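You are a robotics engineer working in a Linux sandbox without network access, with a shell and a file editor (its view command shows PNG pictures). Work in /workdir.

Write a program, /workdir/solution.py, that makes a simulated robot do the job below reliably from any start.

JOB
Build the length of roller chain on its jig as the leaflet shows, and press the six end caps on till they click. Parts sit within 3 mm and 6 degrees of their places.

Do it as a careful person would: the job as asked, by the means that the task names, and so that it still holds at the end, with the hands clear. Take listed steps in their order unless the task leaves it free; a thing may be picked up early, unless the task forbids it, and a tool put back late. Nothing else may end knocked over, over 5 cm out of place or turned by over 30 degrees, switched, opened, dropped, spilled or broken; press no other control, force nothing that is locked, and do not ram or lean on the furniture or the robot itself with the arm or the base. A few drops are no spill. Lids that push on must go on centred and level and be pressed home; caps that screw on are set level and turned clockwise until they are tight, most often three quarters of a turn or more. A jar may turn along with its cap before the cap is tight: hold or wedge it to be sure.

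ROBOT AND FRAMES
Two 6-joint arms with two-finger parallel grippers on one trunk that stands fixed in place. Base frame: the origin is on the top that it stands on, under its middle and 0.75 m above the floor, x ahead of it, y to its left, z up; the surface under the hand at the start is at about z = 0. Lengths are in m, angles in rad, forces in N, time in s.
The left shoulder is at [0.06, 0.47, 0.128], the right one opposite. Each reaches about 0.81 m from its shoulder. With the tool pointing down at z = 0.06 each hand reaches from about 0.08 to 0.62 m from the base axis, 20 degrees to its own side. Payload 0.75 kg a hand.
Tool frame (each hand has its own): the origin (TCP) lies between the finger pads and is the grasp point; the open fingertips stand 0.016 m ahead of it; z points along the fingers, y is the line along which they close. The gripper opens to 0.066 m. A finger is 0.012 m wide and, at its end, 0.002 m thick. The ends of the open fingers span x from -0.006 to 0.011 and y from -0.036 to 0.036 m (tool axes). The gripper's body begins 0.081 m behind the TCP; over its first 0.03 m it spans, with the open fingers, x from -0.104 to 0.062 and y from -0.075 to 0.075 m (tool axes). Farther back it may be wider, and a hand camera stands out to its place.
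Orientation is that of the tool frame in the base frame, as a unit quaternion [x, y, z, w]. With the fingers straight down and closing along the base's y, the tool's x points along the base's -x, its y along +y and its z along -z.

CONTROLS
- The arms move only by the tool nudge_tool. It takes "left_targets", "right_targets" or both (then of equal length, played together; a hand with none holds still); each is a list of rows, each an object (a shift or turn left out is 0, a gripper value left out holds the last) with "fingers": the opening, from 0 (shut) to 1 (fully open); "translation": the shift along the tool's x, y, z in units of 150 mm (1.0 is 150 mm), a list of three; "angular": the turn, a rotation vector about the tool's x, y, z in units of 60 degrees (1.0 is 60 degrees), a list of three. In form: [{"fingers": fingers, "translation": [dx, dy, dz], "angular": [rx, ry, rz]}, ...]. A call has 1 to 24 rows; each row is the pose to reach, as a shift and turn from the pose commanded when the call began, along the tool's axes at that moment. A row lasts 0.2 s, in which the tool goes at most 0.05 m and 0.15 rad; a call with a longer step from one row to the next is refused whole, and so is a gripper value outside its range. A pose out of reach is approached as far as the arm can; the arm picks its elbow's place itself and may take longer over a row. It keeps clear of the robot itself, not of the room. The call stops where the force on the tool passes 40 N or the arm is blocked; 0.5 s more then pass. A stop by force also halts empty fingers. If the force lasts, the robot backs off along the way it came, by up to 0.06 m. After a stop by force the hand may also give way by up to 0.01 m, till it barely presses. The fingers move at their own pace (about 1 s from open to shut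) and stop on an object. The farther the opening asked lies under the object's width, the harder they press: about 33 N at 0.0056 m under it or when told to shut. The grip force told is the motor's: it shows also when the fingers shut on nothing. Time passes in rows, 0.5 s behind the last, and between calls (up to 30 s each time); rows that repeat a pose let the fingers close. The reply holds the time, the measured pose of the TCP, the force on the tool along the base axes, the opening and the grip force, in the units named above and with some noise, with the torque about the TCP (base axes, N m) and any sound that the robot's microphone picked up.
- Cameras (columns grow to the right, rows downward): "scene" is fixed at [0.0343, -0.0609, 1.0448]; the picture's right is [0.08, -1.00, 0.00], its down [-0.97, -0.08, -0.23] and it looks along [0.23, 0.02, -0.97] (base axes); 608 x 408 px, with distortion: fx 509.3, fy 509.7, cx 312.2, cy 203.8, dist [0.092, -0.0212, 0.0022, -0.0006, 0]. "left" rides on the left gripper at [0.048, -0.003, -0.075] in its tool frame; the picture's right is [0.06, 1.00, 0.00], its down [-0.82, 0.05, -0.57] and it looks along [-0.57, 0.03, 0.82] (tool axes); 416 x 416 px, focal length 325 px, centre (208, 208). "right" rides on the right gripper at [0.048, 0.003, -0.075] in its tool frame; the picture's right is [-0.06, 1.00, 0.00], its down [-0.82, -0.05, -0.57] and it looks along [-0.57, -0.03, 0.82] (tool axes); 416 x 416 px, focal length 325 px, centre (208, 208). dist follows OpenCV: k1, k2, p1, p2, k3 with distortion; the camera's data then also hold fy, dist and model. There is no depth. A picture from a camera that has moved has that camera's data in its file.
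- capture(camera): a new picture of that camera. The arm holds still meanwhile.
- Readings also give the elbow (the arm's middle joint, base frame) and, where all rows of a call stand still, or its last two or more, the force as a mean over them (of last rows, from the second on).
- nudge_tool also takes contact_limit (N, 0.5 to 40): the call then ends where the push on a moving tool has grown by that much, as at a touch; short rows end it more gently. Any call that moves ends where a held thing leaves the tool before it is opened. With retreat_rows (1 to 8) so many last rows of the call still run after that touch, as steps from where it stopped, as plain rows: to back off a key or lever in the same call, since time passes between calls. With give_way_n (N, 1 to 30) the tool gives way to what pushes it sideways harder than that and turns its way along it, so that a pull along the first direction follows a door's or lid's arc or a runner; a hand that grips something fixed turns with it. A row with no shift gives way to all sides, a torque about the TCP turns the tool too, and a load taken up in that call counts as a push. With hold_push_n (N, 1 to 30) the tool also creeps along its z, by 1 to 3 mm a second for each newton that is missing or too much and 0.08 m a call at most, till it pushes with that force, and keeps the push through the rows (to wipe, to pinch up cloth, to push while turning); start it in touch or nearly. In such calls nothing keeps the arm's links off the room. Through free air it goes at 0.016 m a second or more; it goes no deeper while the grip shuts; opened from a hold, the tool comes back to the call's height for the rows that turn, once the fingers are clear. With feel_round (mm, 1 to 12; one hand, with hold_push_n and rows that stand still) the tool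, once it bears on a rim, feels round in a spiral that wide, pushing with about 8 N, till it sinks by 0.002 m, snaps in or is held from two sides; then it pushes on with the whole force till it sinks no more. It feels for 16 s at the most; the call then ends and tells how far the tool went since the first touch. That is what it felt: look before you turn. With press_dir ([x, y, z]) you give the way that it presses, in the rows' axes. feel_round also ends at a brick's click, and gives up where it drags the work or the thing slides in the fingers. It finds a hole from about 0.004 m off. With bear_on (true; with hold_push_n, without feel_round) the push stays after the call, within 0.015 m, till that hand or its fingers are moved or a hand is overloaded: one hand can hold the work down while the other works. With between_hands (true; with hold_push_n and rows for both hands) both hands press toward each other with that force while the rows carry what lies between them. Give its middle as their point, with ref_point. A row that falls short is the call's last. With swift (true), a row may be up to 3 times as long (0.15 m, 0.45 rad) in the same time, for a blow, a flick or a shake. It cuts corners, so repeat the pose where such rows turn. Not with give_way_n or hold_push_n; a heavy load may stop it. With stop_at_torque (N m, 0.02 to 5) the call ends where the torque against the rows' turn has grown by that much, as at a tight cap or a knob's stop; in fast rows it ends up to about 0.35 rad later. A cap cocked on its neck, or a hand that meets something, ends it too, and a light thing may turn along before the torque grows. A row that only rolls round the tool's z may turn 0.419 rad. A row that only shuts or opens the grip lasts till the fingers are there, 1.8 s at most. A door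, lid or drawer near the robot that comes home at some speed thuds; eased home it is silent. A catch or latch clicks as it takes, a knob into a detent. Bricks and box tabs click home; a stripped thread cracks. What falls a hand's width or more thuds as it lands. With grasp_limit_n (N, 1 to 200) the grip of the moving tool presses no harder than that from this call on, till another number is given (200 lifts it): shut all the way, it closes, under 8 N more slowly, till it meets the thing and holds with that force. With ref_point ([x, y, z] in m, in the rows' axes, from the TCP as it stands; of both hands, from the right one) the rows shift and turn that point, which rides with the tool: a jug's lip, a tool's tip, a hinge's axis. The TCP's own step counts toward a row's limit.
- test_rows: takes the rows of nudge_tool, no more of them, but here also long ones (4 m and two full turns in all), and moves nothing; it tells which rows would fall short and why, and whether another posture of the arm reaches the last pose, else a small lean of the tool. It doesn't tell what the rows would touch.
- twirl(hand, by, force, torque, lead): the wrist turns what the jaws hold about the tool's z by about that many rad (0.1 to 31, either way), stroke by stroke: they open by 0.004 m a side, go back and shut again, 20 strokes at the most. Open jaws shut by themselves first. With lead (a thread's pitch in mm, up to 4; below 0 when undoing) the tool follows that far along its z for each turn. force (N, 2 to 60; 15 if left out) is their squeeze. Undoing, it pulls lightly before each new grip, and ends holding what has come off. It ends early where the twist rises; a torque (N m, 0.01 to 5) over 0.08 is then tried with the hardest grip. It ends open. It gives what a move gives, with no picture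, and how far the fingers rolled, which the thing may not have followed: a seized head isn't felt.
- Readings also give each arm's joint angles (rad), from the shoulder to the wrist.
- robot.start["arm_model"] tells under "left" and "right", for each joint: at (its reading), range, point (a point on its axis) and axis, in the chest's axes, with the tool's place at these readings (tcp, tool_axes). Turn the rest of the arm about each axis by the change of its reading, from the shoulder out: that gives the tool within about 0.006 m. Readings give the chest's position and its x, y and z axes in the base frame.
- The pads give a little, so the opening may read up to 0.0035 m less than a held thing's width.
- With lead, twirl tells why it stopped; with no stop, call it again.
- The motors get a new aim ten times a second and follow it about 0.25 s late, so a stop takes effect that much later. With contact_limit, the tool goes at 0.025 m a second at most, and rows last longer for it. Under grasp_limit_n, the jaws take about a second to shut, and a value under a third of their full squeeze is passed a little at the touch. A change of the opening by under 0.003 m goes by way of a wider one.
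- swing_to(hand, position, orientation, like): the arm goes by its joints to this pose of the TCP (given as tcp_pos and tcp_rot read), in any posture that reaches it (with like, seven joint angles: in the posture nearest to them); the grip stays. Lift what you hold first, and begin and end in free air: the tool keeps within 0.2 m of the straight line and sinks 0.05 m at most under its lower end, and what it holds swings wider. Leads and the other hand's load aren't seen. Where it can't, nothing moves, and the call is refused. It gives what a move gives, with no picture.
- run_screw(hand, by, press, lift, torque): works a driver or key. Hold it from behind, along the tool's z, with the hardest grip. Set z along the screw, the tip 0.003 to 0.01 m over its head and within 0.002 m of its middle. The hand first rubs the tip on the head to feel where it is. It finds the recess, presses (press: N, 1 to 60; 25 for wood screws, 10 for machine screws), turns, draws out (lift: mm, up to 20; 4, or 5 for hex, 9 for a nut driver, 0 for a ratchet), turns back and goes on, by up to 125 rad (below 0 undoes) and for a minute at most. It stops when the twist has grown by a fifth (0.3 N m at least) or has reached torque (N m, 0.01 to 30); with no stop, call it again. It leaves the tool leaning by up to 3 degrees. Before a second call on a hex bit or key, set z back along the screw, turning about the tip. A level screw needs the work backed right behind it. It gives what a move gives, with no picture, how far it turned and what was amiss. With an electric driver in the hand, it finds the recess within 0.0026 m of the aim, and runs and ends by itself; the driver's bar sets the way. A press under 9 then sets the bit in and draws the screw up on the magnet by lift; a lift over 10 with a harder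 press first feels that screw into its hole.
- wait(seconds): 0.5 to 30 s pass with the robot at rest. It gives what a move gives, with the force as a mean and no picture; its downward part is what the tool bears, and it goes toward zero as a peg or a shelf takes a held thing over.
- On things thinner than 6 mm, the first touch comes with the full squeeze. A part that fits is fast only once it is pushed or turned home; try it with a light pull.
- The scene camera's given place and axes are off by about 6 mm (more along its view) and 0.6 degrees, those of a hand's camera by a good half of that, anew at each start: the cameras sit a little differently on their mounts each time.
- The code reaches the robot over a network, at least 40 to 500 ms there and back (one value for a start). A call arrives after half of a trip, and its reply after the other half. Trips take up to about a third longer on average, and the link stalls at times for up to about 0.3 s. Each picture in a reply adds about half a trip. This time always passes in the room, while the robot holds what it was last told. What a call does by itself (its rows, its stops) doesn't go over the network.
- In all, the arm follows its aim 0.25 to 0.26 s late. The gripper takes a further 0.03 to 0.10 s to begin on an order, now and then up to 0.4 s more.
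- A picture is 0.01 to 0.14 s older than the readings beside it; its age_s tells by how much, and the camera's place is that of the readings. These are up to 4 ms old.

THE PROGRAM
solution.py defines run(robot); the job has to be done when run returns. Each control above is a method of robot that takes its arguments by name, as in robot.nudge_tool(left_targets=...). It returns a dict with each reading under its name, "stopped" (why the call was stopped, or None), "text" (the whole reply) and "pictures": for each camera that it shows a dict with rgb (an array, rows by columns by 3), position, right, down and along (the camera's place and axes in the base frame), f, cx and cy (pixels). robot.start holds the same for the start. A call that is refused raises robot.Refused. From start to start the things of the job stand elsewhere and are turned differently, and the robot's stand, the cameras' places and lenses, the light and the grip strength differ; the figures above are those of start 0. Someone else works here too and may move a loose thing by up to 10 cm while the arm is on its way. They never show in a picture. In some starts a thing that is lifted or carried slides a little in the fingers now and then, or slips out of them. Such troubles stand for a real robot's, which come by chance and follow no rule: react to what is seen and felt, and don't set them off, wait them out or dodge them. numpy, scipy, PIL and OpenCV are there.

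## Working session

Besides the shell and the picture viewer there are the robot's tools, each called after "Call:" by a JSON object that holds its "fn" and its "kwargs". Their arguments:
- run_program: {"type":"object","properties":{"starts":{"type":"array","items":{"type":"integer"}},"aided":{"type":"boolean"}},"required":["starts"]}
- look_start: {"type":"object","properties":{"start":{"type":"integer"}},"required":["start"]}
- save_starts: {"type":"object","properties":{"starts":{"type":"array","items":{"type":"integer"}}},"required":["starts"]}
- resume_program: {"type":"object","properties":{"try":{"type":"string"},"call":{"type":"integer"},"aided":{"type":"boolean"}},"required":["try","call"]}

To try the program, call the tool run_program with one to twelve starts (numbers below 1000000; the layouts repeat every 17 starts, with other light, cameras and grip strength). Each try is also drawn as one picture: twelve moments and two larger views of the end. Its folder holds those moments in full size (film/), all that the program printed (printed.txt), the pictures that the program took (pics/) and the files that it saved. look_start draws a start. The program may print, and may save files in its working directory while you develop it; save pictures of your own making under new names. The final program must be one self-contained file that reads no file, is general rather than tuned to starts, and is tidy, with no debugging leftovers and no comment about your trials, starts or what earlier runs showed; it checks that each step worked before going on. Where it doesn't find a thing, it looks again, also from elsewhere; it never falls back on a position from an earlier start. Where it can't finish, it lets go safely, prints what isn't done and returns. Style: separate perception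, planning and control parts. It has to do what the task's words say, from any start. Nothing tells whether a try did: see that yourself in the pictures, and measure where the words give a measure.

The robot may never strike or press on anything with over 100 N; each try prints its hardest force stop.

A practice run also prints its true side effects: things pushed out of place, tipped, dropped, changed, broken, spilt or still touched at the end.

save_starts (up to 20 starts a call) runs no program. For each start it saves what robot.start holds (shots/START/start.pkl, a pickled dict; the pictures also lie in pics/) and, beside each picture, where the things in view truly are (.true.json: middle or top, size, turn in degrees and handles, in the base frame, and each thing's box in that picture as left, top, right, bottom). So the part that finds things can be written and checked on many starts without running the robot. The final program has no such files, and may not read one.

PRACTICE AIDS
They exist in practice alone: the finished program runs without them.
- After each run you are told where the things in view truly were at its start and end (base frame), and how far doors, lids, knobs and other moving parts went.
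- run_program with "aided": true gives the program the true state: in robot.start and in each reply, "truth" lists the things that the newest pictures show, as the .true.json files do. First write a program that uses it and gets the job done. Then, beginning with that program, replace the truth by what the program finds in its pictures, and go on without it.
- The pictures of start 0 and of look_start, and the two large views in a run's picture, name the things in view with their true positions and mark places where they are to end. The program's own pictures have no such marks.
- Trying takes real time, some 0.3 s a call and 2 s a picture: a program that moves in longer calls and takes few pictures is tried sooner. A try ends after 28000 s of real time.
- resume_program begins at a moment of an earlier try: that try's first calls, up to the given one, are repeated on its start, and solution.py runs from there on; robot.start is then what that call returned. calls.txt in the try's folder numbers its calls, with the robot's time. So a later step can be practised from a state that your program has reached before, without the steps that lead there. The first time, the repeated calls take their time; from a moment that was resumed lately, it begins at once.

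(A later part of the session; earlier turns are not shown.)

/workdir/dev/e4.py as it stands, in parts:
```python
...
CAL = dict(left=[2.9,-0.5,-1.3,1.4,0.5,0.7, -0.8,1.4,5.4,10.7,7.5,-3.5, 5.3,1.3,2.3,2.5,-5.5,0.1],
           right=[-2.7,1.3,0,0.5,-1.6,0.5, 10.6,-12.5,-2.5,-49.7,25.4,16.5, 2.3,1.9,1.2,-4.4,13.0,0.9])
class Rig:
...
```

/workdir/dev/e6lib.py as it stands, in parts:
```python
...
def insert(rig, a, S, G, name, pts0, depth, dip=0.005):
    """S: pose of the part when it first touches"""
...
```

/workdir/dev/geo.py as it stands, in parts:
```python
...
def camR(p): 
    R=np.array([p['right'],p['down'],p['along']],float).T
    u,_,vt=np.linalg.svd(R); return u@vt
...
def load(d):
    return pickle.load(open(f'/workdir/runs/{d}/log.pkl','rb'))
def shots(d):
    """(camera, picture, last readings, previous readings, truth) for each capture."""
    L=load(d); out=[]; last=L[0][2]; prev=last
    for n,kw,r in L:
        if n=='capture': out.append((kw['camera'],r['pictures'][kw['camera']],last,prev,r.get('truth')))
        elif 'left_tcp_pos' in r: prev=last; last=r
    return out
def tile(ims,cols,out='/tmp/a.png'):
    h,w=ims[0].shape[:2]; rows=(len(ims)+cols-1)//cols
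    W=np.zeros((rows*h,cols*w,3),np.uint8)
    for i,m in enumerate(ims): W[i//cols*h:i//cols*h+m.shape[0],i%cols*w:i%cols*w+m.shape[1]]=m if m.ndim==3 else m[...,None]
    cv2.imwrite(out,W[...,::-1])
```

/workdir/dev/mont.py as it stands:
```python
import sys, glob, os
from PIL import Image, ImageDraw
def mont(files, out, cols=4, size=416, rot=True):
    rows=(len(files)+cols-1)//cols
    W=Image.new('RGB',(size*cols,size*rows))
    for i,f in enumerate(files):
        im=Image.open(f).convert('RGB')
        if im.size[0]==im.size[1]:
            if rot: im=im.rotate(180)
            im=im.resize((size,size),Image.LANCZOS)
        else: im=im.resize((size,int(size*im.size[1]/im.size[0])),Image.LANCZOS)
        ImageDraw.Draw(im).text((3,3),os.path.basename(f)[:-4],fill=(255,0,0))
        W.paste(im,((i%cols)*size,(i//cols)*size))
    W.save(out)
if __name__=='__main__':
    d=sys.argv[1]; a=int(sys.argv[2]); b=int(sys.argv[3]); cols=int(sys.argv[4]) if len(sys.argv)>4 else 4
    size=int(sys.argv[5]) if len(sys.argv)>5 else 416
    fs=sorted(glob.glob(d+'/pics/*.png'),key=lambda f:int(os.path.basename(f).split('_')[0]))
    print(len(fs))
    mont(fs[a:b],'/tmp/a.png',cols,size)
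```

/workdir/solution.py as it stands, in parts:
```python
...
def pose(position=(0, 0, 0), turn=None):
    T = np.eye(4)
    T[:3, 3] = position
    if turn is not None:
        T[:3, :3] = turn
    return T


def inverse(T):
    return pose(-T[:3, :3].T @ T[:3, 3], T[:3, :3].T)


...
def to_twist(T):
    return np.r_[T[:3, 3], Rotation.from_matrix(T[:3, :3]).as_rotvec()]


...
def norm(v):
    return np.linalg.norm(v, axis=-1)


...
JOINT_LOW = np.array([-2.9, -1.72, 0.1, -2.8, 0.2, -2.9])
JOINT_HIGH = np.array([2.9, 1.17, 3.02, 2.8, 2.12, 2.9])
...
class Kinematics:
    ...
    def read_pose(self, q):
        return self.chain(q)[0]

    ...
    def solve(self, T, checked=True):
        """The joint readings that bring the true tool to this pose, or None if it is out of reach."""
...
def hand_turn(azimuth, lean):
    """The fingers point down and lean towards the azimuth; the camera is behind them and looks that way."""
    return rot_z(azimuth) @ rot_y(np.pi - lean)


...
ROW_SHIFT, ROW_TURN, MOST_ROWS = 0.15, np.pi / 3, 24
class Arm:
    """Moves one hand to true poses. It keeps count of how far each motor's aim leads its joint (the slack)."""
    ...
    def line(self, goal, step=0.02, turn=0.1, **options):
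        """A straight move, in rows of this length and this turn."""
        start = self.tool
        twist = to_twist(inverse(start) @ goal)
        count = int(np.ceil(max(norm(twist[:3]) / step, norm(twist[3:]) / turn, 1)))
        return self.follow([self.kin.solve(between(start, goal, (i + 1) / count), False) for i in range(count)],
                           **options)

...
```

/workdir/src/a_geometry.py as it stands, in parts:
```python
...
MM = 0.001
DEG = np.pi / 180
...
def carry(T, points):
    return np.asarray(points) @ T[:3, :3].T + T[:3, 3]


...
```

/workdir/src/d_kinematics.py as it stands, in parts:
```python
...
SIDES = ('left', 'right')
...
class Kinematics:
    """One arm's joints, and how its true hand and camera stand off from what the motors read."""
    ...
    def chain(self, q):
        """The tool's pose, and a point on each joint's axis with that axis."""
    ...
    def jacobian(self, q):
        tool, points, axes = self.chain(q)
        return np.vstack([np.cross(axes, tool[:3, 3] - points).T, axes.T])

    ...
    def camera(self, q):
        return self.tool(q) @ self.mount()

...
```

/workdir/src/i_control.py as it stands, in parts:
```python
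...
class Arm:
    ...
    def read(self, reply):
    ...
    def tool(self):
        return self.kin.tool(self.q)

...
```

```bash
cd /workdir; grep -v "None \['stops" runs/011_start10/printed.txt | cut -c1-220; python3 - <<'E'
import sys,glob,os; sys.path.insert(0,'dev')
from mont import mont
fs=sorted(glob.glob('runs/011_start10/pics/*left.png'),key=lambda f:int(os.path.basename(f).split('_')[0]))
print(len(fs))
mont(fs[-52:][:48],'/tmp/a.png',8,245)
E
```

```text
aim 0.16475322437457646 7
gripped #18 p [187.27  27.21  20.19] open 46.1 grip 32.4 F [ 0.8 -0.2  0.4] slack [-0.57  0.59 -1.35  4.58  0.13 -1.08]
lifted #20 p [187.63  28.32  54.26] open 46.1 grip 32.8 F [ 0.1 -3.5 -5.7] slack [  1.14 -14.3   -4.68  -1.08  -3.54   1.5 ]
aim 0.26568053982099543 1 [-0.33  0.22  5.99]
   truth [0.26, 0.018, 0.169] 89.0 0 [0.162, 0.175]
dipped #30 p [255.41  16.92 168.56] open 46.1 grip 33.1 F [-1.6  8.1  0.1] slack [-0.35  9.66 -5.17  0.09  4.07 -5.03]
[-0.44 -0.18 -7.36]
down #32 p [255.15  17.01  93.12] open 46.1 grip 32.1 F [-0.2 -2.4  4.6] slack [ 0.33  9.86 11.32 -8.07 -5.01  8.69]
[ -0.57  -0.65 -83.23]
   truth [0.26, 0.017, 0.079] 89.0 0 [0.073, 0.086]
opened #36 p [254.97  17.02  92.75] open 54.1 grip 0.0 F [-1.   4.8 -1.4] slack [-0.25 -0.6  -0.17 -0.31  0.06 -1.69]
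   truth [0.26, 0.019, 0.029] 90.0 0 [0.022, 0.036]
aim 0.3114844664704038 2
gripped #53 p [115.65 300.63  20.38] open 46.1 grip 32.6 F [-2.5  0.7 -0.2] slack [ 0.56  5.05  0.12 -4.09  0.06  6.48]
lifted #55 p [114.22 301.94  58.89] open 46.1 grip 32.8 F [ 0.8  0.5 -7.1] slack [  0.85  -5.18 -10.2   -4.58   4.07   4.51]
aim 0.21795895842897786 6 [-0.01  0.19 -0.2 ]
   truth [0.258, 0.081, 0.162] 89.0 1 [0.155, 0.169]
dipped #70 p [260.61  80.56 169.69] open 46.1 grip 32.3 F [-1.3  1.3  2. ] slack [ 0.26  9.52  1.38  0.51  0.31 -0.38]
[ 0.49 -0.38 -5.53]
down #72 p [260.71  82.02 125.91] open 46.1 grip 33.1 F [ 0.2 -1.5  4.3] slack [ 1.31  7.77  7.88 -0.39 -4.87  7.56]
[  0.81   0.71 -49.61]
   truth [0.258, 0.082, 0.113] 89.0 0 [0.106, 0.12]
opened #76 p [260.86  82.54 125.65] open 54.1 grip 0.0 F [-1.6  2.5 -1.7] slack [ 0.8  -0.4  -0.21 -0.15 -1.67 -0.53]
   truth [0.26, 0.082, 0.029] 90.0 0 [0.022, 0.036]
   >> 89 stopped in row 4 (left hand): the force on the tool passed its limit at 46 N (the readings are from after the stop); the commanded pose is now the measured one ['stops so far: 1, the hardest at 46 N', 'stopped i
aim 0.13254745323776254 2
gripped #93 p [194.73 282.78  44.45] open 45.7 grip 33.0 F [ 1.1 -0.4 -0.3] slack [2.72 0.05 0.33 0.09 4.23 5.38]
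lifted #95 p [193.71 283.2   74.87] open 45.7 grip 33.2 F [-0.9 -0.5 -6.1] slack [-3.98 -4.61 -8.18  1.42  3.46 -4.13]
aim 0.19722708832498562 0 [0.09 0.18 0.97]
   truth [0.261, 0.113, 0.158] -90.0 0 [0.157, 0.16]
dipped #104 p [255.08 111.34 168.85] open 45.7 grip 32.4 F [-0.5  3.7 -0.6] slack [ 0.08  6.74 -0.09  0.37  4.05  0.29]
[ 0.26 -1.12 -7.14]
down #106 p [255.28 112.77  81.31] open 45.7 grip 34.1 F [ 0.3 -1.5  3.4] slack [ 0.15  4.98  9.55 -1.03 -5.08  0.1 ]
[  0.5   -0.16 -95.05]
   truth [0.262, 0.113, 0.062] -90.0 0 [0.061, 0.064]
opened #110 p [255.08 113.    80.83] open 53.7 grip 0.0 F [-0.8  4.8  0. ] slack [ 0.17 -0.62 -0.02 -2.28 -0.09  1.82]
   truth [0.26, 0.113, 0.037] -90.0 0 [0.036, 0.038]
aim 0.2599967516300854 2
gripped #127 p [201.35 352.55  57.41] open 0.0 grip 25.7 F [ 0.1 -0.2 -3.8] slack [-2.2   1.01  1.33  2.72  0.01 -6.06]
lifted #129 p [201.29 351.32  78.24] open 0.0 grip 26.5 F [-0.6  0.8 -6.4] slack [-4.95 -4.67 -4.15  1.33  0.63 -2.03]
aim 0.2998930458250765 0 [-0.08  0.23 -0.83]
   truth none
dipped #138 p [258.82  48.53 180.16] open 0.0 grip 25.8 F [-1.7  2.6  0.8] slack [-0.02  3.7  -0.16  2.13 -0.53  0.29]
[ 0.47  0.16 -8.41]
down #140 p [259.65  47.61 140.62] open 0.0 grip 25.1 F [ 0.5 -4.9  9.3] slack [-0.71  1.76 19.75  4.01 -9.62  6.39]
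[  1.71  -1.57 -48.34]
   truth [0.26, 0.113, 0.037] -90.0 0 [0.036, 0.039]
opened #144 p [260.05  47.88 140.76] open 0.0 grip 0.0 F [ 1.4 -4.4  2. ] slack [-0.24  1.08 -2.02  3.49  1.57 -2.36]
   truth [0.252, 0.111, 0.081] -91.0 7 [0.077, 0.086]
Traceback (most recent call last):
  File "solution.py", line 380, in run
    G = pick(rig, L, P, G, 0.058, lift=0.04)
  File "solution.py", line 349, in pick
    a.line(T @ pose([0, 0, -0.006]), 0.01); a.line(T, 0.003)
                                            ~~~~~~^^^^^^^^^^
  File "solution.py", line 262, in line
    return self.follow([self.kin.solve(between(start, goal, (i + 1) / count), False) for i in range(count)],
           ~~~~~~~~~~~^^^^^^^^^^^^^^^^^^^^^^^^^^^^^^^^^^^^^^^^^^^^^^^^^^^^^^^^^^^^^^^^^^^^^^^^^^^^^^^^^^^^^^
  File "solution.py", line 253, in follow
    if not self.send(aims + aims[-1:], opening, touching, **options):
           ~~~~~~~~~^^^^^^^^^^^^^^^^^^^^^^^^^^^^^^^^^^^^^^^^^^^^^^^^
  File "solution.py", line 233, in send
    reply = self.rig.call('nudge_tool', **{self.side + '_targets': rows}, **options)
  File "solution.py", line 320, in call
    rep = getattr(self.robot, name)(**kw)
Refused: row 1 steps farther than a row can; nothing moved
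47
```

View /tmp/a.png

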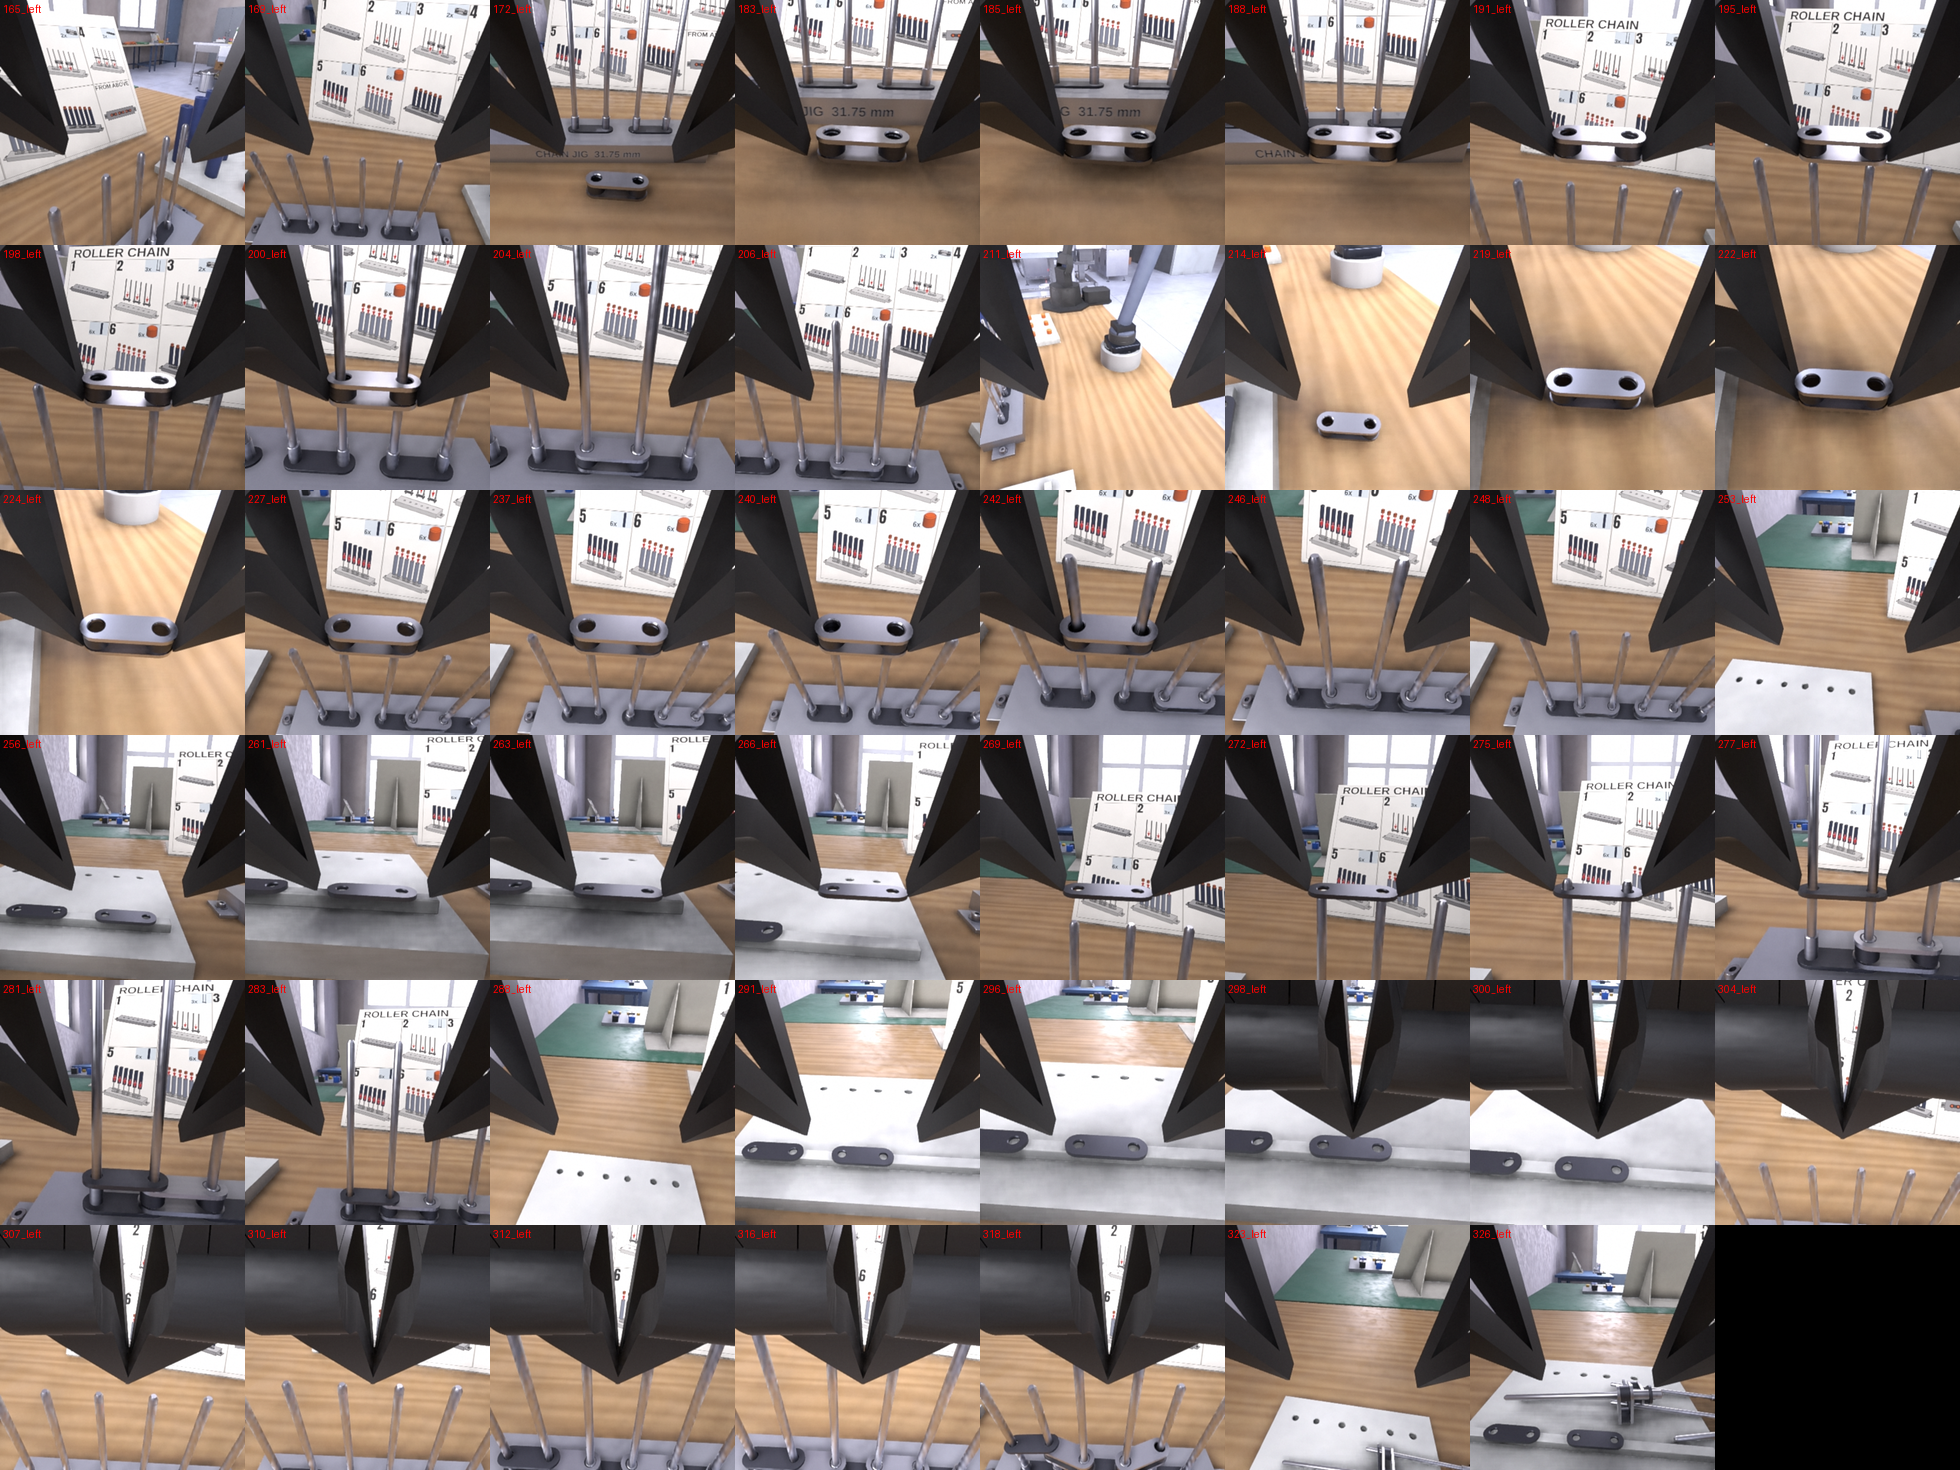

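```bash
cd /workdir; grep -n "stopped in row" runs/011_start10/printed.txt | cut -c1-900; ls runs/011_start10; sed -n 220,240p runs/011_start10/calls.txt; python3 - <<'E'
import pickle
s=pickle.load(open('/workdir/shots/10/start.pkl','rb'))
for j in s['arm_model']['left']['joints'] if 'joints' in s['arm_model']['left'] else [s['arm_model']['left']]: print(j)
E
```

```text
25:   >> 89 stopped in row 4 (left hand): the force on the tool passed its limit at 46 N (the readings are from after the stop); the commanded pose is now the measured one ['stops so far: 1, the hardest at 46 N', 'stopped in row 4 (left hand): the force on the tool passed its limit at 46 N (the readings are from after the stop); the commanded pose is now the measured one'] {'stops so far': '1, the hardest at 46 N'}
calls.txt
film
film.png
pics
printed.txt
solution.py
220 285.4 s nudge_tool
221 285.6 s capture
222 286.0 s capture
223 287.9 s nudge_tool
224 290.2 s nudge_tool
225 290.5 s capture
226 292.8 s nudge_tool
227 294.3 s nudge_tool
228 295.4 s nudge_tool
229 296.6 s nudge_tool
230 296.8 s capture
231 298.5 s nudge_tool
232 298.8 s capture
233 300.7 s nudge_tool
234 301.0 s capture
235 303.4 s nudge_tool
236 307.0 s nudge_tool
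237 307.2 s capture
238 308.9 s nudge_tool
239 310.9 s nudge_tool
240 311.1 s capture
{'at': [0.89466, 0.21415, 0.0, 1.34129, -0.00017, 1.60466, 0.88837], 'range': [[-3.05433, 3.05433], [-1.81514, 1.22173], [0.0, 0.0], [0.03491, 3.10669], [-3.05433, 3.05433], [-1.8326, 2.19911], [-3.05433, 3.05433]], 'point': [[0.06, 0.47, -0.048], [0.06, 0.47, 0.0], [0.06, 0.47, 0.0], [0.1363, 0.3749, 0.2805], [0.2615, 0.2189, 0.2836], [0.324, 0.1409, 0.2852], [0.3229, 0.1425, 0.1804]], 'axis': [[0.0, 0.0, -1.0], [0.78, 0.6258, 0.0], [0.0, 0.0, 0.0], [0.78, 0.6258, 0.0], [-0.6258, 0.7799, -0.0155], [0.78, 0.6258, 0.0003], [0.0113, -0.0145, 0.9998]], 'slides': [False, False, False, False, False, False, False], 'tcp': [0.3219, 0.1438, 0.0855], 'tool_axes': [[-0.9999, 0.0054, 0.0106], [0.0056, 0.9999, 0.0144], [-0.0105, 0.0145, -0.9998]]}
```

View /workdir/runs/011_start10/film.png

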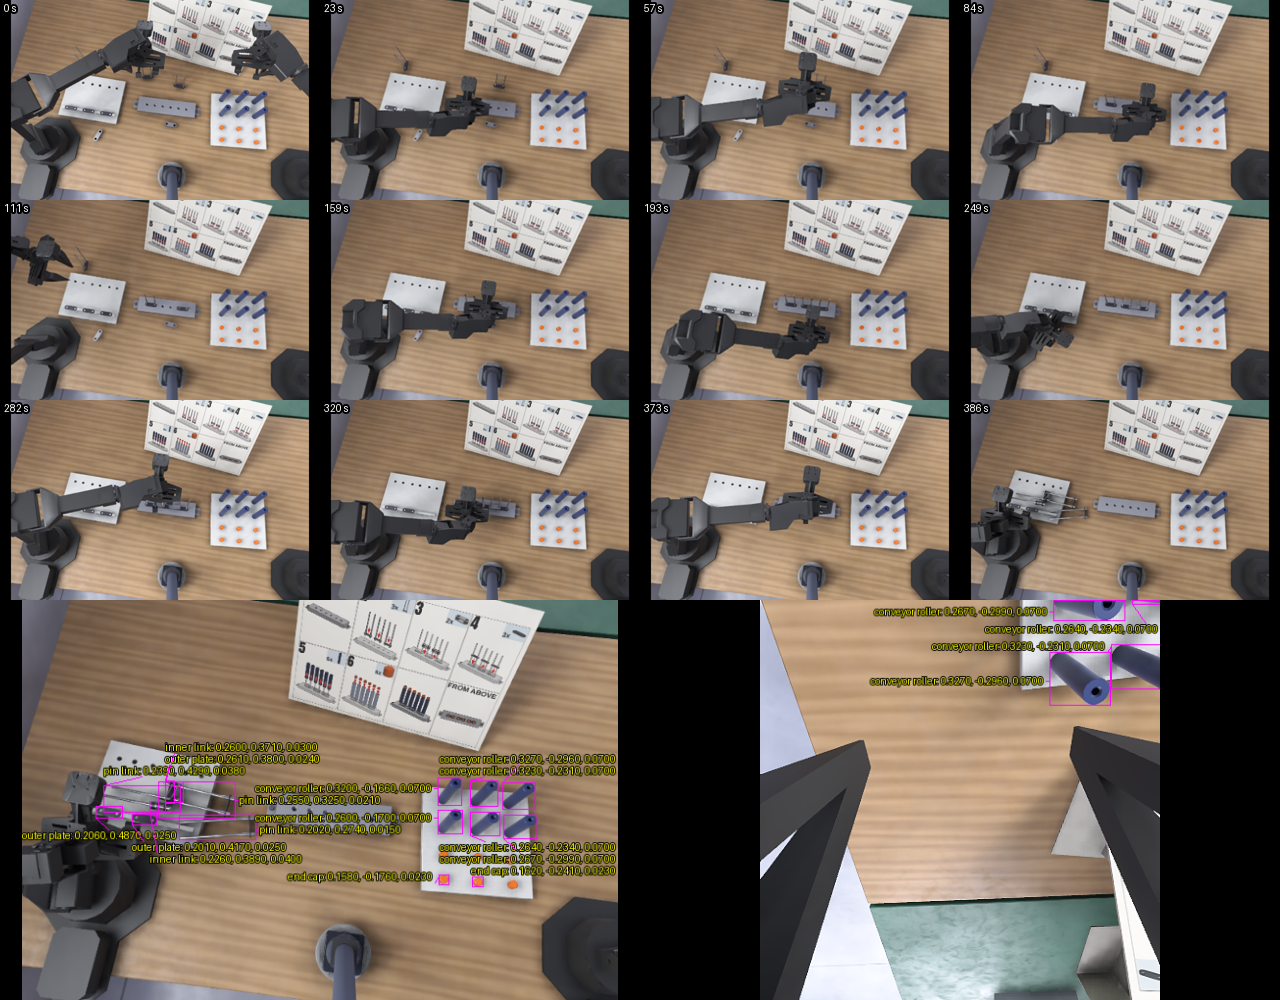

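```bash
cd /workdir
cat > dev/e9run.py <<'E'
def run(robot):
    rig = Rig(robot); rng = np.random.default_rng(0); out = []
    a = rig.arms['left']; a.kin.errors *= 0
    rig.arms['right'].line(pose([0.3, -0.4, 0.3], hand_turn(0, 0)))
    a.line(pose([0.3, 0.3, 0.25], hand_turn(0, 0)))
    n = 0
    while n < 400:
        T = pose([rng.uniform(0.02, 0.32), rng.uniform(-0.05, 0.6), rng.uniform(0.02, 0.12)], hand_turn(rng.uniform(-np.pi, np.pi), rng.uniform(-0.3, 0.9)))
        q = a.kin.solve(T, False)
        if norm(a.kin.read_pose(q)[:3, 3] - T[:3, 3]) > 1e-3 or np.any(q < JOINT_LOW) or np.any(q > JOINT_HIGH + [0, 0, 0.08, 0, 0.07, 0]): continue
        n += 1
        start = inverse(a.kin.read_pose(a.q + a.slack)); rows = []
        qs = [a.q + (q - a.q) * (i + 1) / 8 for i in range(8)]
        for qq in qs:
            tw = to_twist(start @ a.kin.read_pose(qq)); rows.append(dict(translation=(tw[:3] / .15).tolist(), angular=(tw[3:] / ROW_TURN).tolist()))
        try: r = robot.test_rows(left_targets=rows)
        except robot.Refused as e: r = dict(text='refused ' + str(e))
        out.append((qs, r))
        if n < 9: print(T[:3, 3], q, r['text'])
    pickle.dump(out, open('data.pkl', 'wb'))
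E
cat src/a_*.py src/d_*.py src/i_*.py dev/e4.py dev/e9run.py > solution.py
```

```text
(no output)
```

Call:
{"fn": "run_program", "kwargs": {"starts": [10], "aided": true}}

```text
start 10: the program ran to its end; ended at 109 s after 402 calls; force stops 0; side effects: none; picture: runs/012_start10/film.png
truly, at the start (base frame, m): pin link middle [0.38, 0.145, 0.073], turned -80.0 degrees; outer plate middle [0.206, 0.423, 0.025], turned -92.0 degrees; pin link middle [0.357, 0.01, 0.073], turned 84.0 degrees; outer plate middle [0.203, 0.353, 0.025], turned -92.0 degrees; pin link middle [0.397, 0.409, 0.073], turned -178.0 degrees; outer plate middle [0.2, 0.283, 0.025], turned -92.0 degrees; inner link middle [0.115, 0.301, 0.007], turned -21.0 degrees; inner link middle [0.192, 0.026, 0.007], turned 85.0 degrees; conveyor roller middle [0.26, -0.17, 0.07], turned -87.0 degrees; conveyor roller middle [0.264, -0.234, 0.07], turned -87.0 degrees; conveyor roller middle [0.267, -0.299, 0.07], turned -87.0 degrees; conveyor roller middle [0.32, -0.166, 0.07], turned -87.0 degrees; conveyor roller middle [0.323, -0.231, 0.07], turned -87.0 degrees; conveyor roller middle [0.327, -0.296, 0.07], turned -87.0 degrees; end cap middle [0.158, -0.176, 0.023], turned -87.0 degrees; end cap middle [0.162, -0.241, 0.023], turned -87.0 degrees
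truly, at the end (base frame, m): pin link middle [0.38, 0.145, 0.073], turned -80.0 degrees; outer plate middle [0.206, 0.423, 0.025], turned -92.0 degrees; pin link middle [0.357, 0.01, 0.073], turned 84.0 degrees; outer plate middle [0.203, 0.353, 0.025], turned -92.0 degrees; pin link middle [0.397, 0.409, 0.073], turned -178.0 degrees; outer plate middle [0.2, 0.283, 0.025], turned -92.0 degrees; inner link middle [0.115, 0.301, 0.007], turned -21.0 degrees; inner link middle [0.192, 0.026, 0.007], turned 85.0 degrees; conveyor roller middle [0.26, -0.17, 0.07], turned -87.0 degrees; conveyor roller middle [0.264, -0.234, 0.07], turned -87.0 degrees; conveyor roller middle [0.267, -0.299, 0.07], turned -87.0 degrees; conveyor roller middle [0.32, -0.166, 0.07], turned -87.0 degrees; conveyor roller middle [0.323, -0.231, 0.07], turned -87.0 degrees; conveyor roller middle [0.327, -0.296, 0.07], turned -87.0 degrees; end cap middle [0.158, -0.176, 0.023], turned -87.0 degrees; end cap middle [0.162, -0.241, 0.023], turned -87.0 degrees
[0.21 0.13 0.02] [ 0.88  0.49  1.74  0.56  1.37 -2.41] every row is in reach
[0.29 0.34 0.09] [ 1.06 -0.3   2.61 -1.08  0.94  2.06] every row is in reach
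[ 0.26 -0.05  0.11] [ 1.01  1.03  0.39  0.57  1.88 -1.79] every row is in reach
[0.07 0.51 0.07] [-1.57 -0.95  2.79  0.06  1.49 -2.84] left hand would fall short: row 7, 8 (row 7: the arm would meet the robot's body; short by 0.035 m and 0.14 rad; no clear posture reaches the last pose from here)
[0.03 0.03 0.09] [ 1.73  0.62  1.19 -0.2   1.72  2.67] left hand would fall short: row 8 (row 8: the arm would meet the robot's body; short by 0.028 m and 0.07 rad; no clear posture reaches the last pose from here; it does with the tool turned by [-0.419, 0.314, -0.017] rad about the base axes)
[0.14 0.6  0.12] [-0.84 -1.1   2.74 -0.17  1.05  0.38] every row is in reach
[0.23 0.2  0.03] [ 1.13  0.24  1.99 -0.2   1.19  2.63] every row is in reach
[0.11 0.27 0.11] [ 1.23 -0.35  2.34  0.1   1.24 -2.37] left hand would fall short: row 8 (row 8: joint 6 at its end (1 is at the shoulder); short by 0.005 m and 0.908 rad; another posture of the arm reaches the last pose)
```

```bash
cd /workdir/dev; cat > k1.py <<'E'
import sys,re,pickle,collections
for f in ['a_geometry','b_shape','d_kinematics']: exec(open(f'/workdir/src/{f}.py').read())
np.set_printoptions(suppress=True,linewidth=200,precision=3)
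D=pickle.load(open('/workdir/runs/012_start10/data.pkl','rb')); k=Kinematics('left',[0.06,0.47,0.128])
why=collections.Counter(); ok=[];bad=[]
for qs,r in D:
    m=re.search(r'\(row (\d+): ([^;]*); short by ([\d.]+)',r['text'])
    why[m.group(2) if m else r['text'][:40]]+=1
    if not m: ok+=qs[-2:]; continue
    i=int(m.group(1))-1
    ok+=qs[max(i-2,0):i]
    if 'joint' not in m.group(2): bad.append((qs[i],m.group(2),float(m.group(3))))
print(why)
if __name__=='__main__':
  for q,w,s in bad[:70]:
    T,P,A=k.chain(q); wr=P[3]-k.shoulder
    print(w[14:40],s,q,'tcp',T[:3,3],'wrist r %.3f z %.3f'%(np.hypot(*wr[:2]),P[3][2]))
E
python3 k1.py
```

```text
Counter({'every row is in reach': 271, "the arm would meet the robot's body": 88, 'joint 6 at its end (1 is at the shoulder)': 41})
meet the robot's body 0.035 [-1.296 -0.854  2.661  0.056  1.508 -2.407] tcp [0.09  0.535 0.103] wrist r 0.105 z 0.300
meet the robot's body 0.028 [ 1.732  0.617  1.19  -0.201  1.725  2.666] tcp [0.028 0.031 0.087] wrist r 0.514 z 0.268
meet the robot's body 0.006 [-0.735 -0.399  2.617  0.228  1.005  0.994] tcp [0.207 0.552 0.051] wrist r 0.178 z 0.247
meet the robot's body 0.029 [-0.04  -0.789  2.703 -0.043  1.365  2.856] tcp [0.144 0.482 0.083] wrist r 0.112 z 0.281
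meet the robot's body 0.028 [-1.304 -0.476  2.914  0.905  0.755 -1.999] tcp [0.201 0.576 0.027] wrist r 0.109 z 0.193
meet the robot's body 0.029 [ 0.14  -0.329  2.533 -0.239  1.436  2.518] tcp [0.175 0.501 0.083] wrist r 0.201 z 0.254
meet the robot's body 0.013 [-2.307 -0.487  2.639  0.424  1.536 -2.561] tcp [0.075 0.576 0.1  ] wrist r 0.163 z 0.256
meet the robot's body 0.035 [ 0.808 -0.486  2.675 -0.419  1.303  2.043] tcp [0.184 0.453 0.073] wrist r 0.157 z 0.247
meet the robot's body 0.006 [ 0.537 -0.202  2.729 -0.82   0.996  2.413] tcp [0.243 0.504 0.034] wrist r 0.171 z 0.189
meet the robot's body 0.01 [ 1.921 -0.907  2.458 -0.291  1.96   1.74 ] tcp [0.1   0.426 0.187] wrist r 0.100 z 0.366
meet the robot's body 0.025 [ 2.031 -0.464  2.707 -0.199  0.96  -1.145] tcp [0.025 0.327 0.039] wrist r 0.154 z 0.236
meet the robot's body 0.032 [ 1.915 -1.022  2.686 -0.126  1.518  1.582] tcp [0.061 0.4   0.109] wrist r 0.074 z 0.307
meet the robot's body 0.009 [-0.723 -0.595  2.586 -0.069  1.179  1.695] tcp [0.164 0.579 0.088] wrist r 0.155 z 0.287
meet the robot's body 0.003 [ 0.147 -0.427  2.52   0.336  1.373 -2.425] tcp [0.181 0.387 0.096] wrist r 0.190 z 0.276
meet the robot's body 0.004 [ 1.627 -0.43   2.598 -0.484  1.351  2.363] tcp [0.144 0.349 0.089] wrist r 0.177 z 0.257
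meet the robot's body 0.008 [ 2.086 -1.075  2.488  0.199  1.823  1.016] tcp [0.006 0.453 0.175] wrist r 0.061 z 0.370
meet the robot's body 0.011 [ 0.997 -0.373  2.671  0.238  0.961 -2.207] tcp [0.109 0.323 0.034] wrist r 0.170 z 0.229
meet the robot's body 0.045 [ 1.191 -1.022  2.669 -0.178  1.719  2.004] tcp [0.104 0.455 0.121] wrist r 0.074 z 0.313
meet the robot's body 0.024 [-0.278 -0.541  2.76  -0.131  0.805 -2.393] tcp [0.209 0.532 0.037] wrist r 0.136 z 0.235
meet the robot's body 0.031 [-1.416 -0.513  2.608  0.254  1.349 -2.151] tcp [0.125 0.569 0.083] wrist r 0.164 z 0.268
meet the robot's body 0.012 [ 1.159 -0.278  2.762 -0.779  0.894  2.247] tcp [0.219 0.379 0.028] wrist r 0.158 z 0.195
meet the robot's body 0.01 [ 0.004 -0.344  2.519  0.296  1.344 -1.839] tcp [0.192 0.413 0.081] wrist r 0.202 z 0.260
meet the robot's body 0.029 [ 0.849 -0.332  2.574  0.174  1.404 -2.451] tcp [0.099 0.374 0.072] wrist r 0.193 z 0.244
meet the robot's body 0.03 [-0.162 -0.575  2.771  0.186  0.915 -1.428] tcp [0.2   0.463 0.039] wrist r 0.130 z 0.236
meet the robot's body 0.018 [ 0.405 -0.778  2.671  0.05   1.43  -2.451] tcp [0.13  0.429 0.092] wrist r 0.116 z 0.288
meet the robot's body 0.005 [-1.624 -0.68   2.632  0.302  1.34  -1.458] tcp [0.112 0.582 0.097] wrist r 0.136 z 0.287
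meet the robot's body 0.035 [ 1.487 -0.598  2.744  0.072  1.063  0.728] tcp [0.057 0.351 0.047] wrist r 0.132 z 0.246
meet the robot's body 0.02 [-0.13  -1.198  2.649  0.112  1.647  1.785] tcp [0.111 0.454 0.13 ] wrist r 0.040 z 0.329
meet the robot's body 0.003 [ 1.414 -0.445  2.653 -0.094  0.992 -0.658] tcp [0.099 0.32  0.047] wrist r 0.166 z 0.246
meet the robot's body 0.022 [-0.796 -0.651  2.637  0.057  1.149 -1.2  ] tcp [0.167 0.564 0.082] wrist r 0.140 z 0.282
meet the robot's body 0.012 [ 1.76  -0.63   2.643 -0.     1.129  2.468] tcp [0.033 0.33  0.077] wrist r 0.142 z 0.277
meet the robot's body 0.023 [-0.09  -0.721  2.801  0.54   1.503 -1.997] tcp [0.106 0.371 0.09 ] wrist r 0.109 z 0.246
meet the robot's body 0.02 [ 2.104 -0.884  2.604 -0.287  1.649  1.842] tcp [0.079 0.391 0.133] wrist r 0.102 z 0.320
meet the robot's body 0.037 [ 1.727  0.675  1.253 -0.147  1.742  2.875] tcp [0.024 0.056 0.049] wrist r 0.515 z 0.220
meet the robot's body 0.038 [ 1.64   0.69   1.05  -0.071  1.6   -0.341] tcp [ 0.04  -0.023  0.075] wrist r 0.533 z 0.271
meet the robot's body 0.03 [ 1.815  0.166  2.187 -0.762  0.525  1.388] tcp [0.032 0.072 0.029] wrist r 0.321 z 0.203
meet the robot's body 0.015 [-0.419 -0.239  2.596  0.447  1.305 -2.254] tcp [0.197 0.44  0.061] wrist r 0.199 z 0.221
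meet the robot's body 0.005 [-0.226 -0.852  2.625  0.196  1.455  0.993] tcp [0.157 0.453 0.115] wrist r 0.107 z 0.310
meet the robot's body 0.006 [ 0.673 -0.51   2.826  0.764  1.016 -1.838] tcp [0.081 0.303 0.054] wrist r 0.126 z 0.215
meet the robot's body 0.003 [ 1.467 -0.325  2.504 -0.287  1.703  2.808] tcp [0.124 0.4   0.119] wrist r 0.207 z 0.260
meet the robot's body 0.044 [-1.034 -0.292  2.572  0.154  1.258 -2.44 ] tcp [0.148 0.56  0.054] wrist r 0.198 z 0.237
meet the robot's body 0.004 [-0.234 -0.746  2.615 -0.066  1.359 -0.303] tcp [0.164 0.508 0.102] wrist r 0.127 z 0.301
meet the robot's body 0.004 [-0.467 -0.457  2.53   0.055  1.325  0.187] tcp [0.184 0.52  0.086] wrist r 0.184 z 0.279
meet the robot's body 0.033 [ 0.323 -1.098  2.8   -0.332  1.363  1.285] tcp [0.151 0.507 0.09 ] wrist r 0.057 z 0.278
meet the robot's body 0.043 [ 1.675  0.326  1.835 -0.083  1.112 -0.478] tcp [0.036 0.095 0.028] wrist r 0.402 z 0.226
meet the robot's body 0.003 [-0.19  -0.889  2.613 -0.015  1.591  0.092] tcp [0.125 0.485 0.12 ] wrist r 0.101 z 0.317
meet the robot's body 0.031 [-0.141 -0.634  2.775  0.497  1.579 -2.507] tcp [0.1   0.379 0.096] wrist r 0.123 z 0.243
meet the robot's body 0.032 [ 1.696  0.566  1.343 -0.356  1.157  1.416] tcp [ 0.06  -0.047  0.061] wrist r 0.494 z 0.249
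meet the robot's body 0.014 [ 0.821 -0.612  2.642 -0.067  1.123 -1.111] tcp [0.166 0.373 0.075] wrist r 0.145 z 0.275
meet the robot's body 0.008 [ 2.131 -0.9    2.615 -0.043  1.519 -0.431] tcp [0.025 0.397 0.119] wrist r 0.099 z 0.318
meet the robot's body 0.036 [-1.267 -0.687  2.657  0.169  1.503 -1.888] tcp [0.112 0.525 0.095] wrist r 0.132 z 0.281
meet the robot's body 0.026 [ 1.981 -0.431  2.671 -0.164  1.102 -0.378] tcp [0.037 0.343 0.045] wrist r 0.164 z 0.239
meet the robot's body 0.006 [-0.067 -0.532  2.686  0.172  0.959 -1.17 ] tcp [0.218 0.452 0.054] wrist r 0.149 z 0.252
meet the robot's body 0.01 [ 1.13  -1.195  3.07  -0.903  0.888  1.385] tcp [0.222 0.413 0.074] wrist r 0.029 z 0.204
meet the robot's body 0.004 [-0.259 -0.395  2.731  0.687  1.244 -2.072] tcp [0.188 0.38  0.07 ] wrist r 0.156 z 0.220
meet the robot's body 0.023 [-0.093 -0.642  2.695 -0.012  1.077 -2.034] tcp [0.195 0.485 0.065] wrist r 0.134 z 0.265
meet the robot's body 0.005 [-1.221 -0.824  2.867  0.669  1.105 -1.738] tcp [0.2   0.529 0.073] wrist r 0.087 z 0.239
meet the robot's body 0.03 [ 1.585  0.301  1.775 -0.003  0.598  0.007] tcp [ 0.053 -0.028  0.073] wrist r 0.408 z 0.251
meet the robot's body 0.016 [-1.977 -0.359  2.565  0.307  1.638 -2.37 ] tcp [0.088 0.557 0.107] wrist r 0.192 z 0.252
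meet the robot's body 0.023 [ 1.156 -0.509  2.717  0.005  0.936  0.897] tcp [0.118 0.336 0.04 ] wrist r 0.147 z 0.240
meet the robot's body 0.009 [-0.962 -0.186  2.534  0.407  1.258 -2.597] tcp [0.201 0.54  0.056] wrist r 0.217 z 0.223
meet the robot's body 0.019 [ 0.137 -0.696  2.711  0.018  1.1    2.582] tcp [0.188 0.449 0.068] wrist r 0.124 z 0.267
meet the robot's body 0.024 [-0.295 -0.324  2.511 -0.208  1.34   2.484] tcp [0.176 0.547 0.076] wrist r 0.206 z 0.258
meet the robot's body 0.033 [ 1.956 -0.407  2.749 -0.276  0.806  1.699] tcp [0.039 0.313 0.022] wrist r 0.151 z 0.218
meet the robot's body 0.015 [ 1.13  -0.442  2.608  0.11   1.213  0.38 ] tcp [0.096 0.346 0.063] wrist r 0.174 z 0.257
meet the robot's body 0.03 [ 1.731  0.453  1.392 -0.373  1.232  1.451] tcp [ 0.05  -0.025  0.103] wrist r 0.474 z 0.290
meet the robot's body 0.043 [-1.222 -1.015  2.721 -0.058  1.514 -0.471] tcp [0.069 0.529 0.097] wrist r 0.074 z 0.297
meet the robot's body 0.022 [-1.983 -0.797  2.641  0.159  1.454 -2.368] tcp [0.055 0.561 0.104] wrist r 0.116 z 0.299
meet the robot's body 0.052 [-2.192 -0.386  2.648  0.247  1.166 -2.568] tcp [0.027 0.594 0.05 ] wrist r 0.173 z 0.237
meet the robot's body 0.005 [-1.617 -1.272  2.665  0.052  1.612 -0.235] tcp [0.068 0.524 0.128] wrist r 0.026 z 0.326
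```

```bash
cd /workdir/dev; python3 - <<'E'
from k1 import *
for p,l in [([0.1947,0.283,0.034],40),([0.2,0.353,0.036],20),([0.2,0.353,0.057],20),([0.1156,0.3,0.02],10),([0.357,0.01,0.15],0),([0.255,0.11,0.16],40)]:
    q=k.solve(pose(p,hand_turn(-0.03 if l!=10 else -111*DEG,l*DEG)),False); J=k.jacobian(q); print(q,k.chain(q)[1][3], 'force gain',np.abs(np.linalg.inv(J.T)[:3]@np.diag([.3,1,.8,.1,.1,.05])).sum(1))
E
cd ..; python3 dev/mont.py runs/006_start10 13 23 5 380
```

```text
Counter({'every row is in reach': 271, "the arm would meet the robot's body": 88, 'joint 6 at its end (1 is at the shoulder)': 41})
[ 1.537 -0.156  2.691 -1.01   0.86   2.292] [0.066 0.287 0.187] force gain [2.508 5.855 6.32 ]
[ 1.014 -0.501  2.783 -0.451  0.712  1.306] [0.132 0.355 0.224] force gain [6.179 7.475 6.689]
[ 1.014 -0.577  2.738 -0.399  0.823  1.234] [0.132 0.355 0.245] force gain [6.195 7.462 5.881]
[ 1.111 -0.393  2.743  0.204  0.682 -0.977] [0.128 0.332 0.217] force gain [5.12  7.037 6.305]
[ 0.997  0.769  0.642 -0.     1.731  0.967] [0.357 0.01  0.35 ] force gain [10.943 16.464  6.134]
[ 1.386  0.079  1.865 -0.758  1.152  1.661] [0.127 0.114 0.313] force gain [2.239 6.423 3.272]
23
```

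View /tmp/a.png

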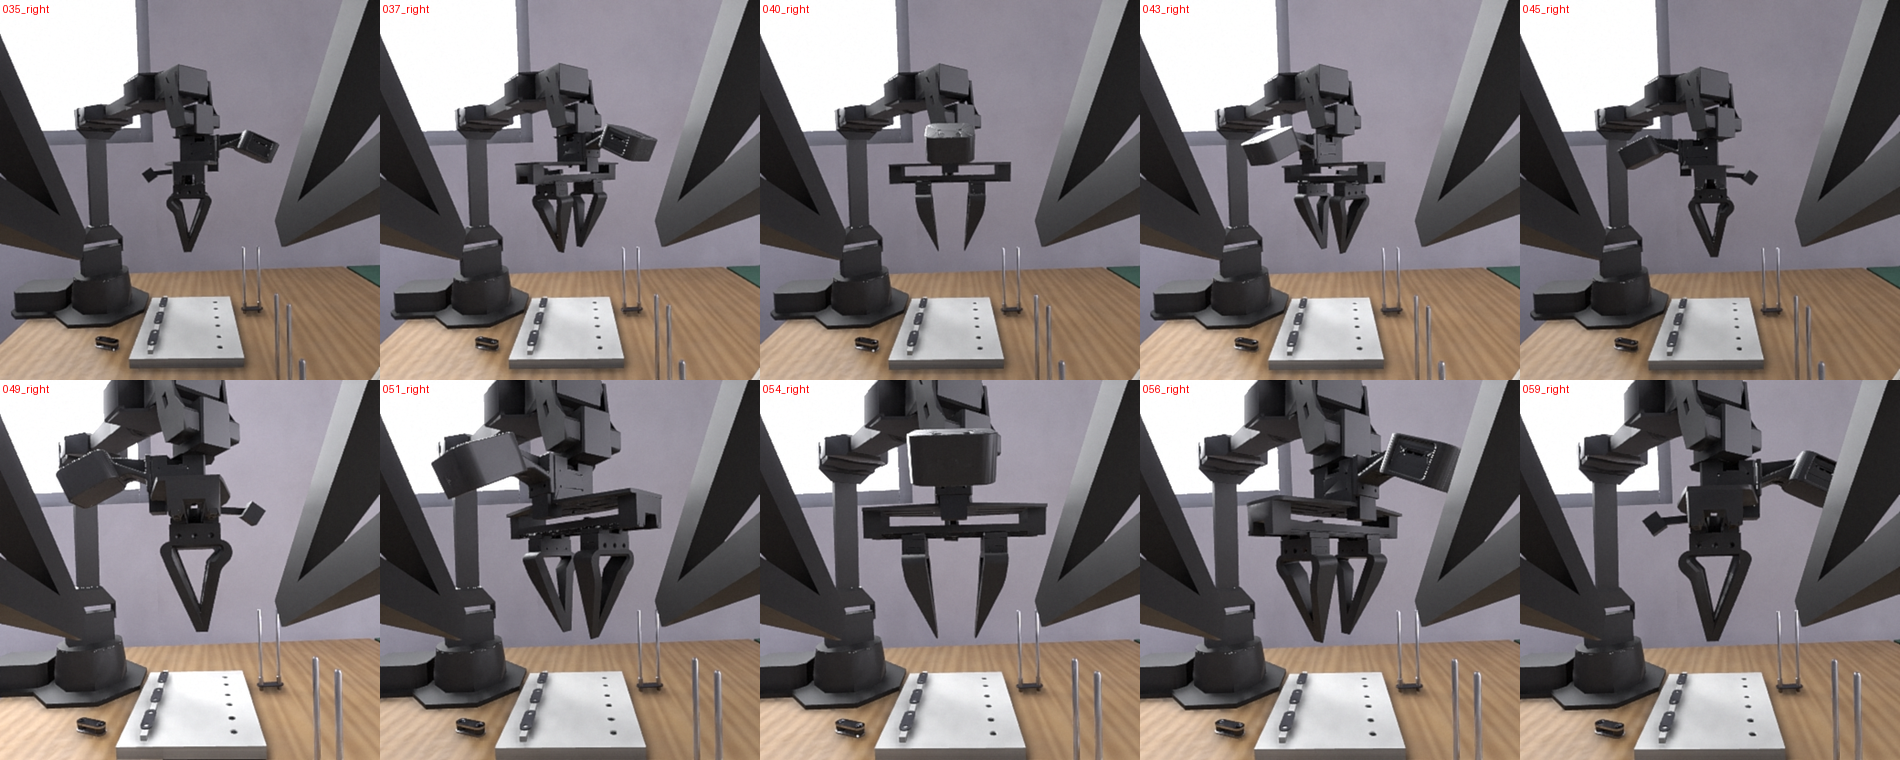

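```bash
cd /workdir/dev; cat > k2.py <<'E'
from k1 import *
from geo import shots,tile,camR
exec(open('e4.py').read().split('class Rig')[0])
def hand_balls(opening):
    h=opening/2/MM
    finger=[(5.5,1,14.5,2),(0,1,14.5,2),(6,2,9,3),(-1.5,2,9,3),(7,4,1,4.5),(-3.5,4,1,4.5),(8,7,-10,7),(-6,7,-10,7),(10,10,-24,9.5),(-10,10,-24,9.5),(11,13,-42,13),(-11,13,-42,13),(8,13,-63,15),(-8,13,-63,15)]
    B=[(x,s*(h+y),z,r) for s in(1,-1) for x,y,z,r in finger]
    B+=[(x,y,-92,19) for x in(-14,14) for y in(-62,-37,-12,12,37,62)]
    B+=[(0,0,-125,35),(0,0,-165,35),(0,0,-200,38),(52,0,-79,12),(36,0,-82,8),(-48,0,-135,16)]+[(x,y,z,24) for x,z in((-70,-130),(-92,-117)) for y in(-14,14)]
    return np.array(B)*MM
if __name__=='__main__':
  K={}
  for s,y in zip(SIDES,(.47,-.47)):
    K[s]=Kinematics(s,[.06,y,.128]); K[s].errors=np.array(CAL[s])*MM
  ims=[]
  for c,p,r,rp,_ in shots('006_start10')[10:20]:
    qr=np.delete(r['right_joint angles'],2); ql=np.delete(r['left_joint angles'],2)
    K['right'].given_mount=inverse(K['right'].read_pose(qr))@pose(p['position'],camR(p))
    C=K['right'].camera(qr); B=hand_balls(r['left_opening']); X=carry(inverse(C)@K['left'].tool(ql),B[:,:3])
    im=cv2.resize(p['rgb'],None,fx=2,fy=2,interpolation=cv2.INTER_CUBIC); im=(255*(im/255)**0.6).astype(np.uint8)
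    for x,b in zip(X,B): cv2.circle(im,tuple(((x[:2]/x[2]*p['f']+208)*2).astype(int)),int(b[3]/x[2]*p['f']*2),(0,255,0),1,cv2.LINE_AA)
    ims.append(im[::-1,::-1][:640,100:720])
  tile([ims[i] for i in (0,2,4,5,7,9)],3)
E
python3 k2.py
```

```text
Counter({'every row is in reach': 271, "the arm would meet the robot's body": 88, 'joint 6 at its end (1 is at the shoulder)': 41})
```

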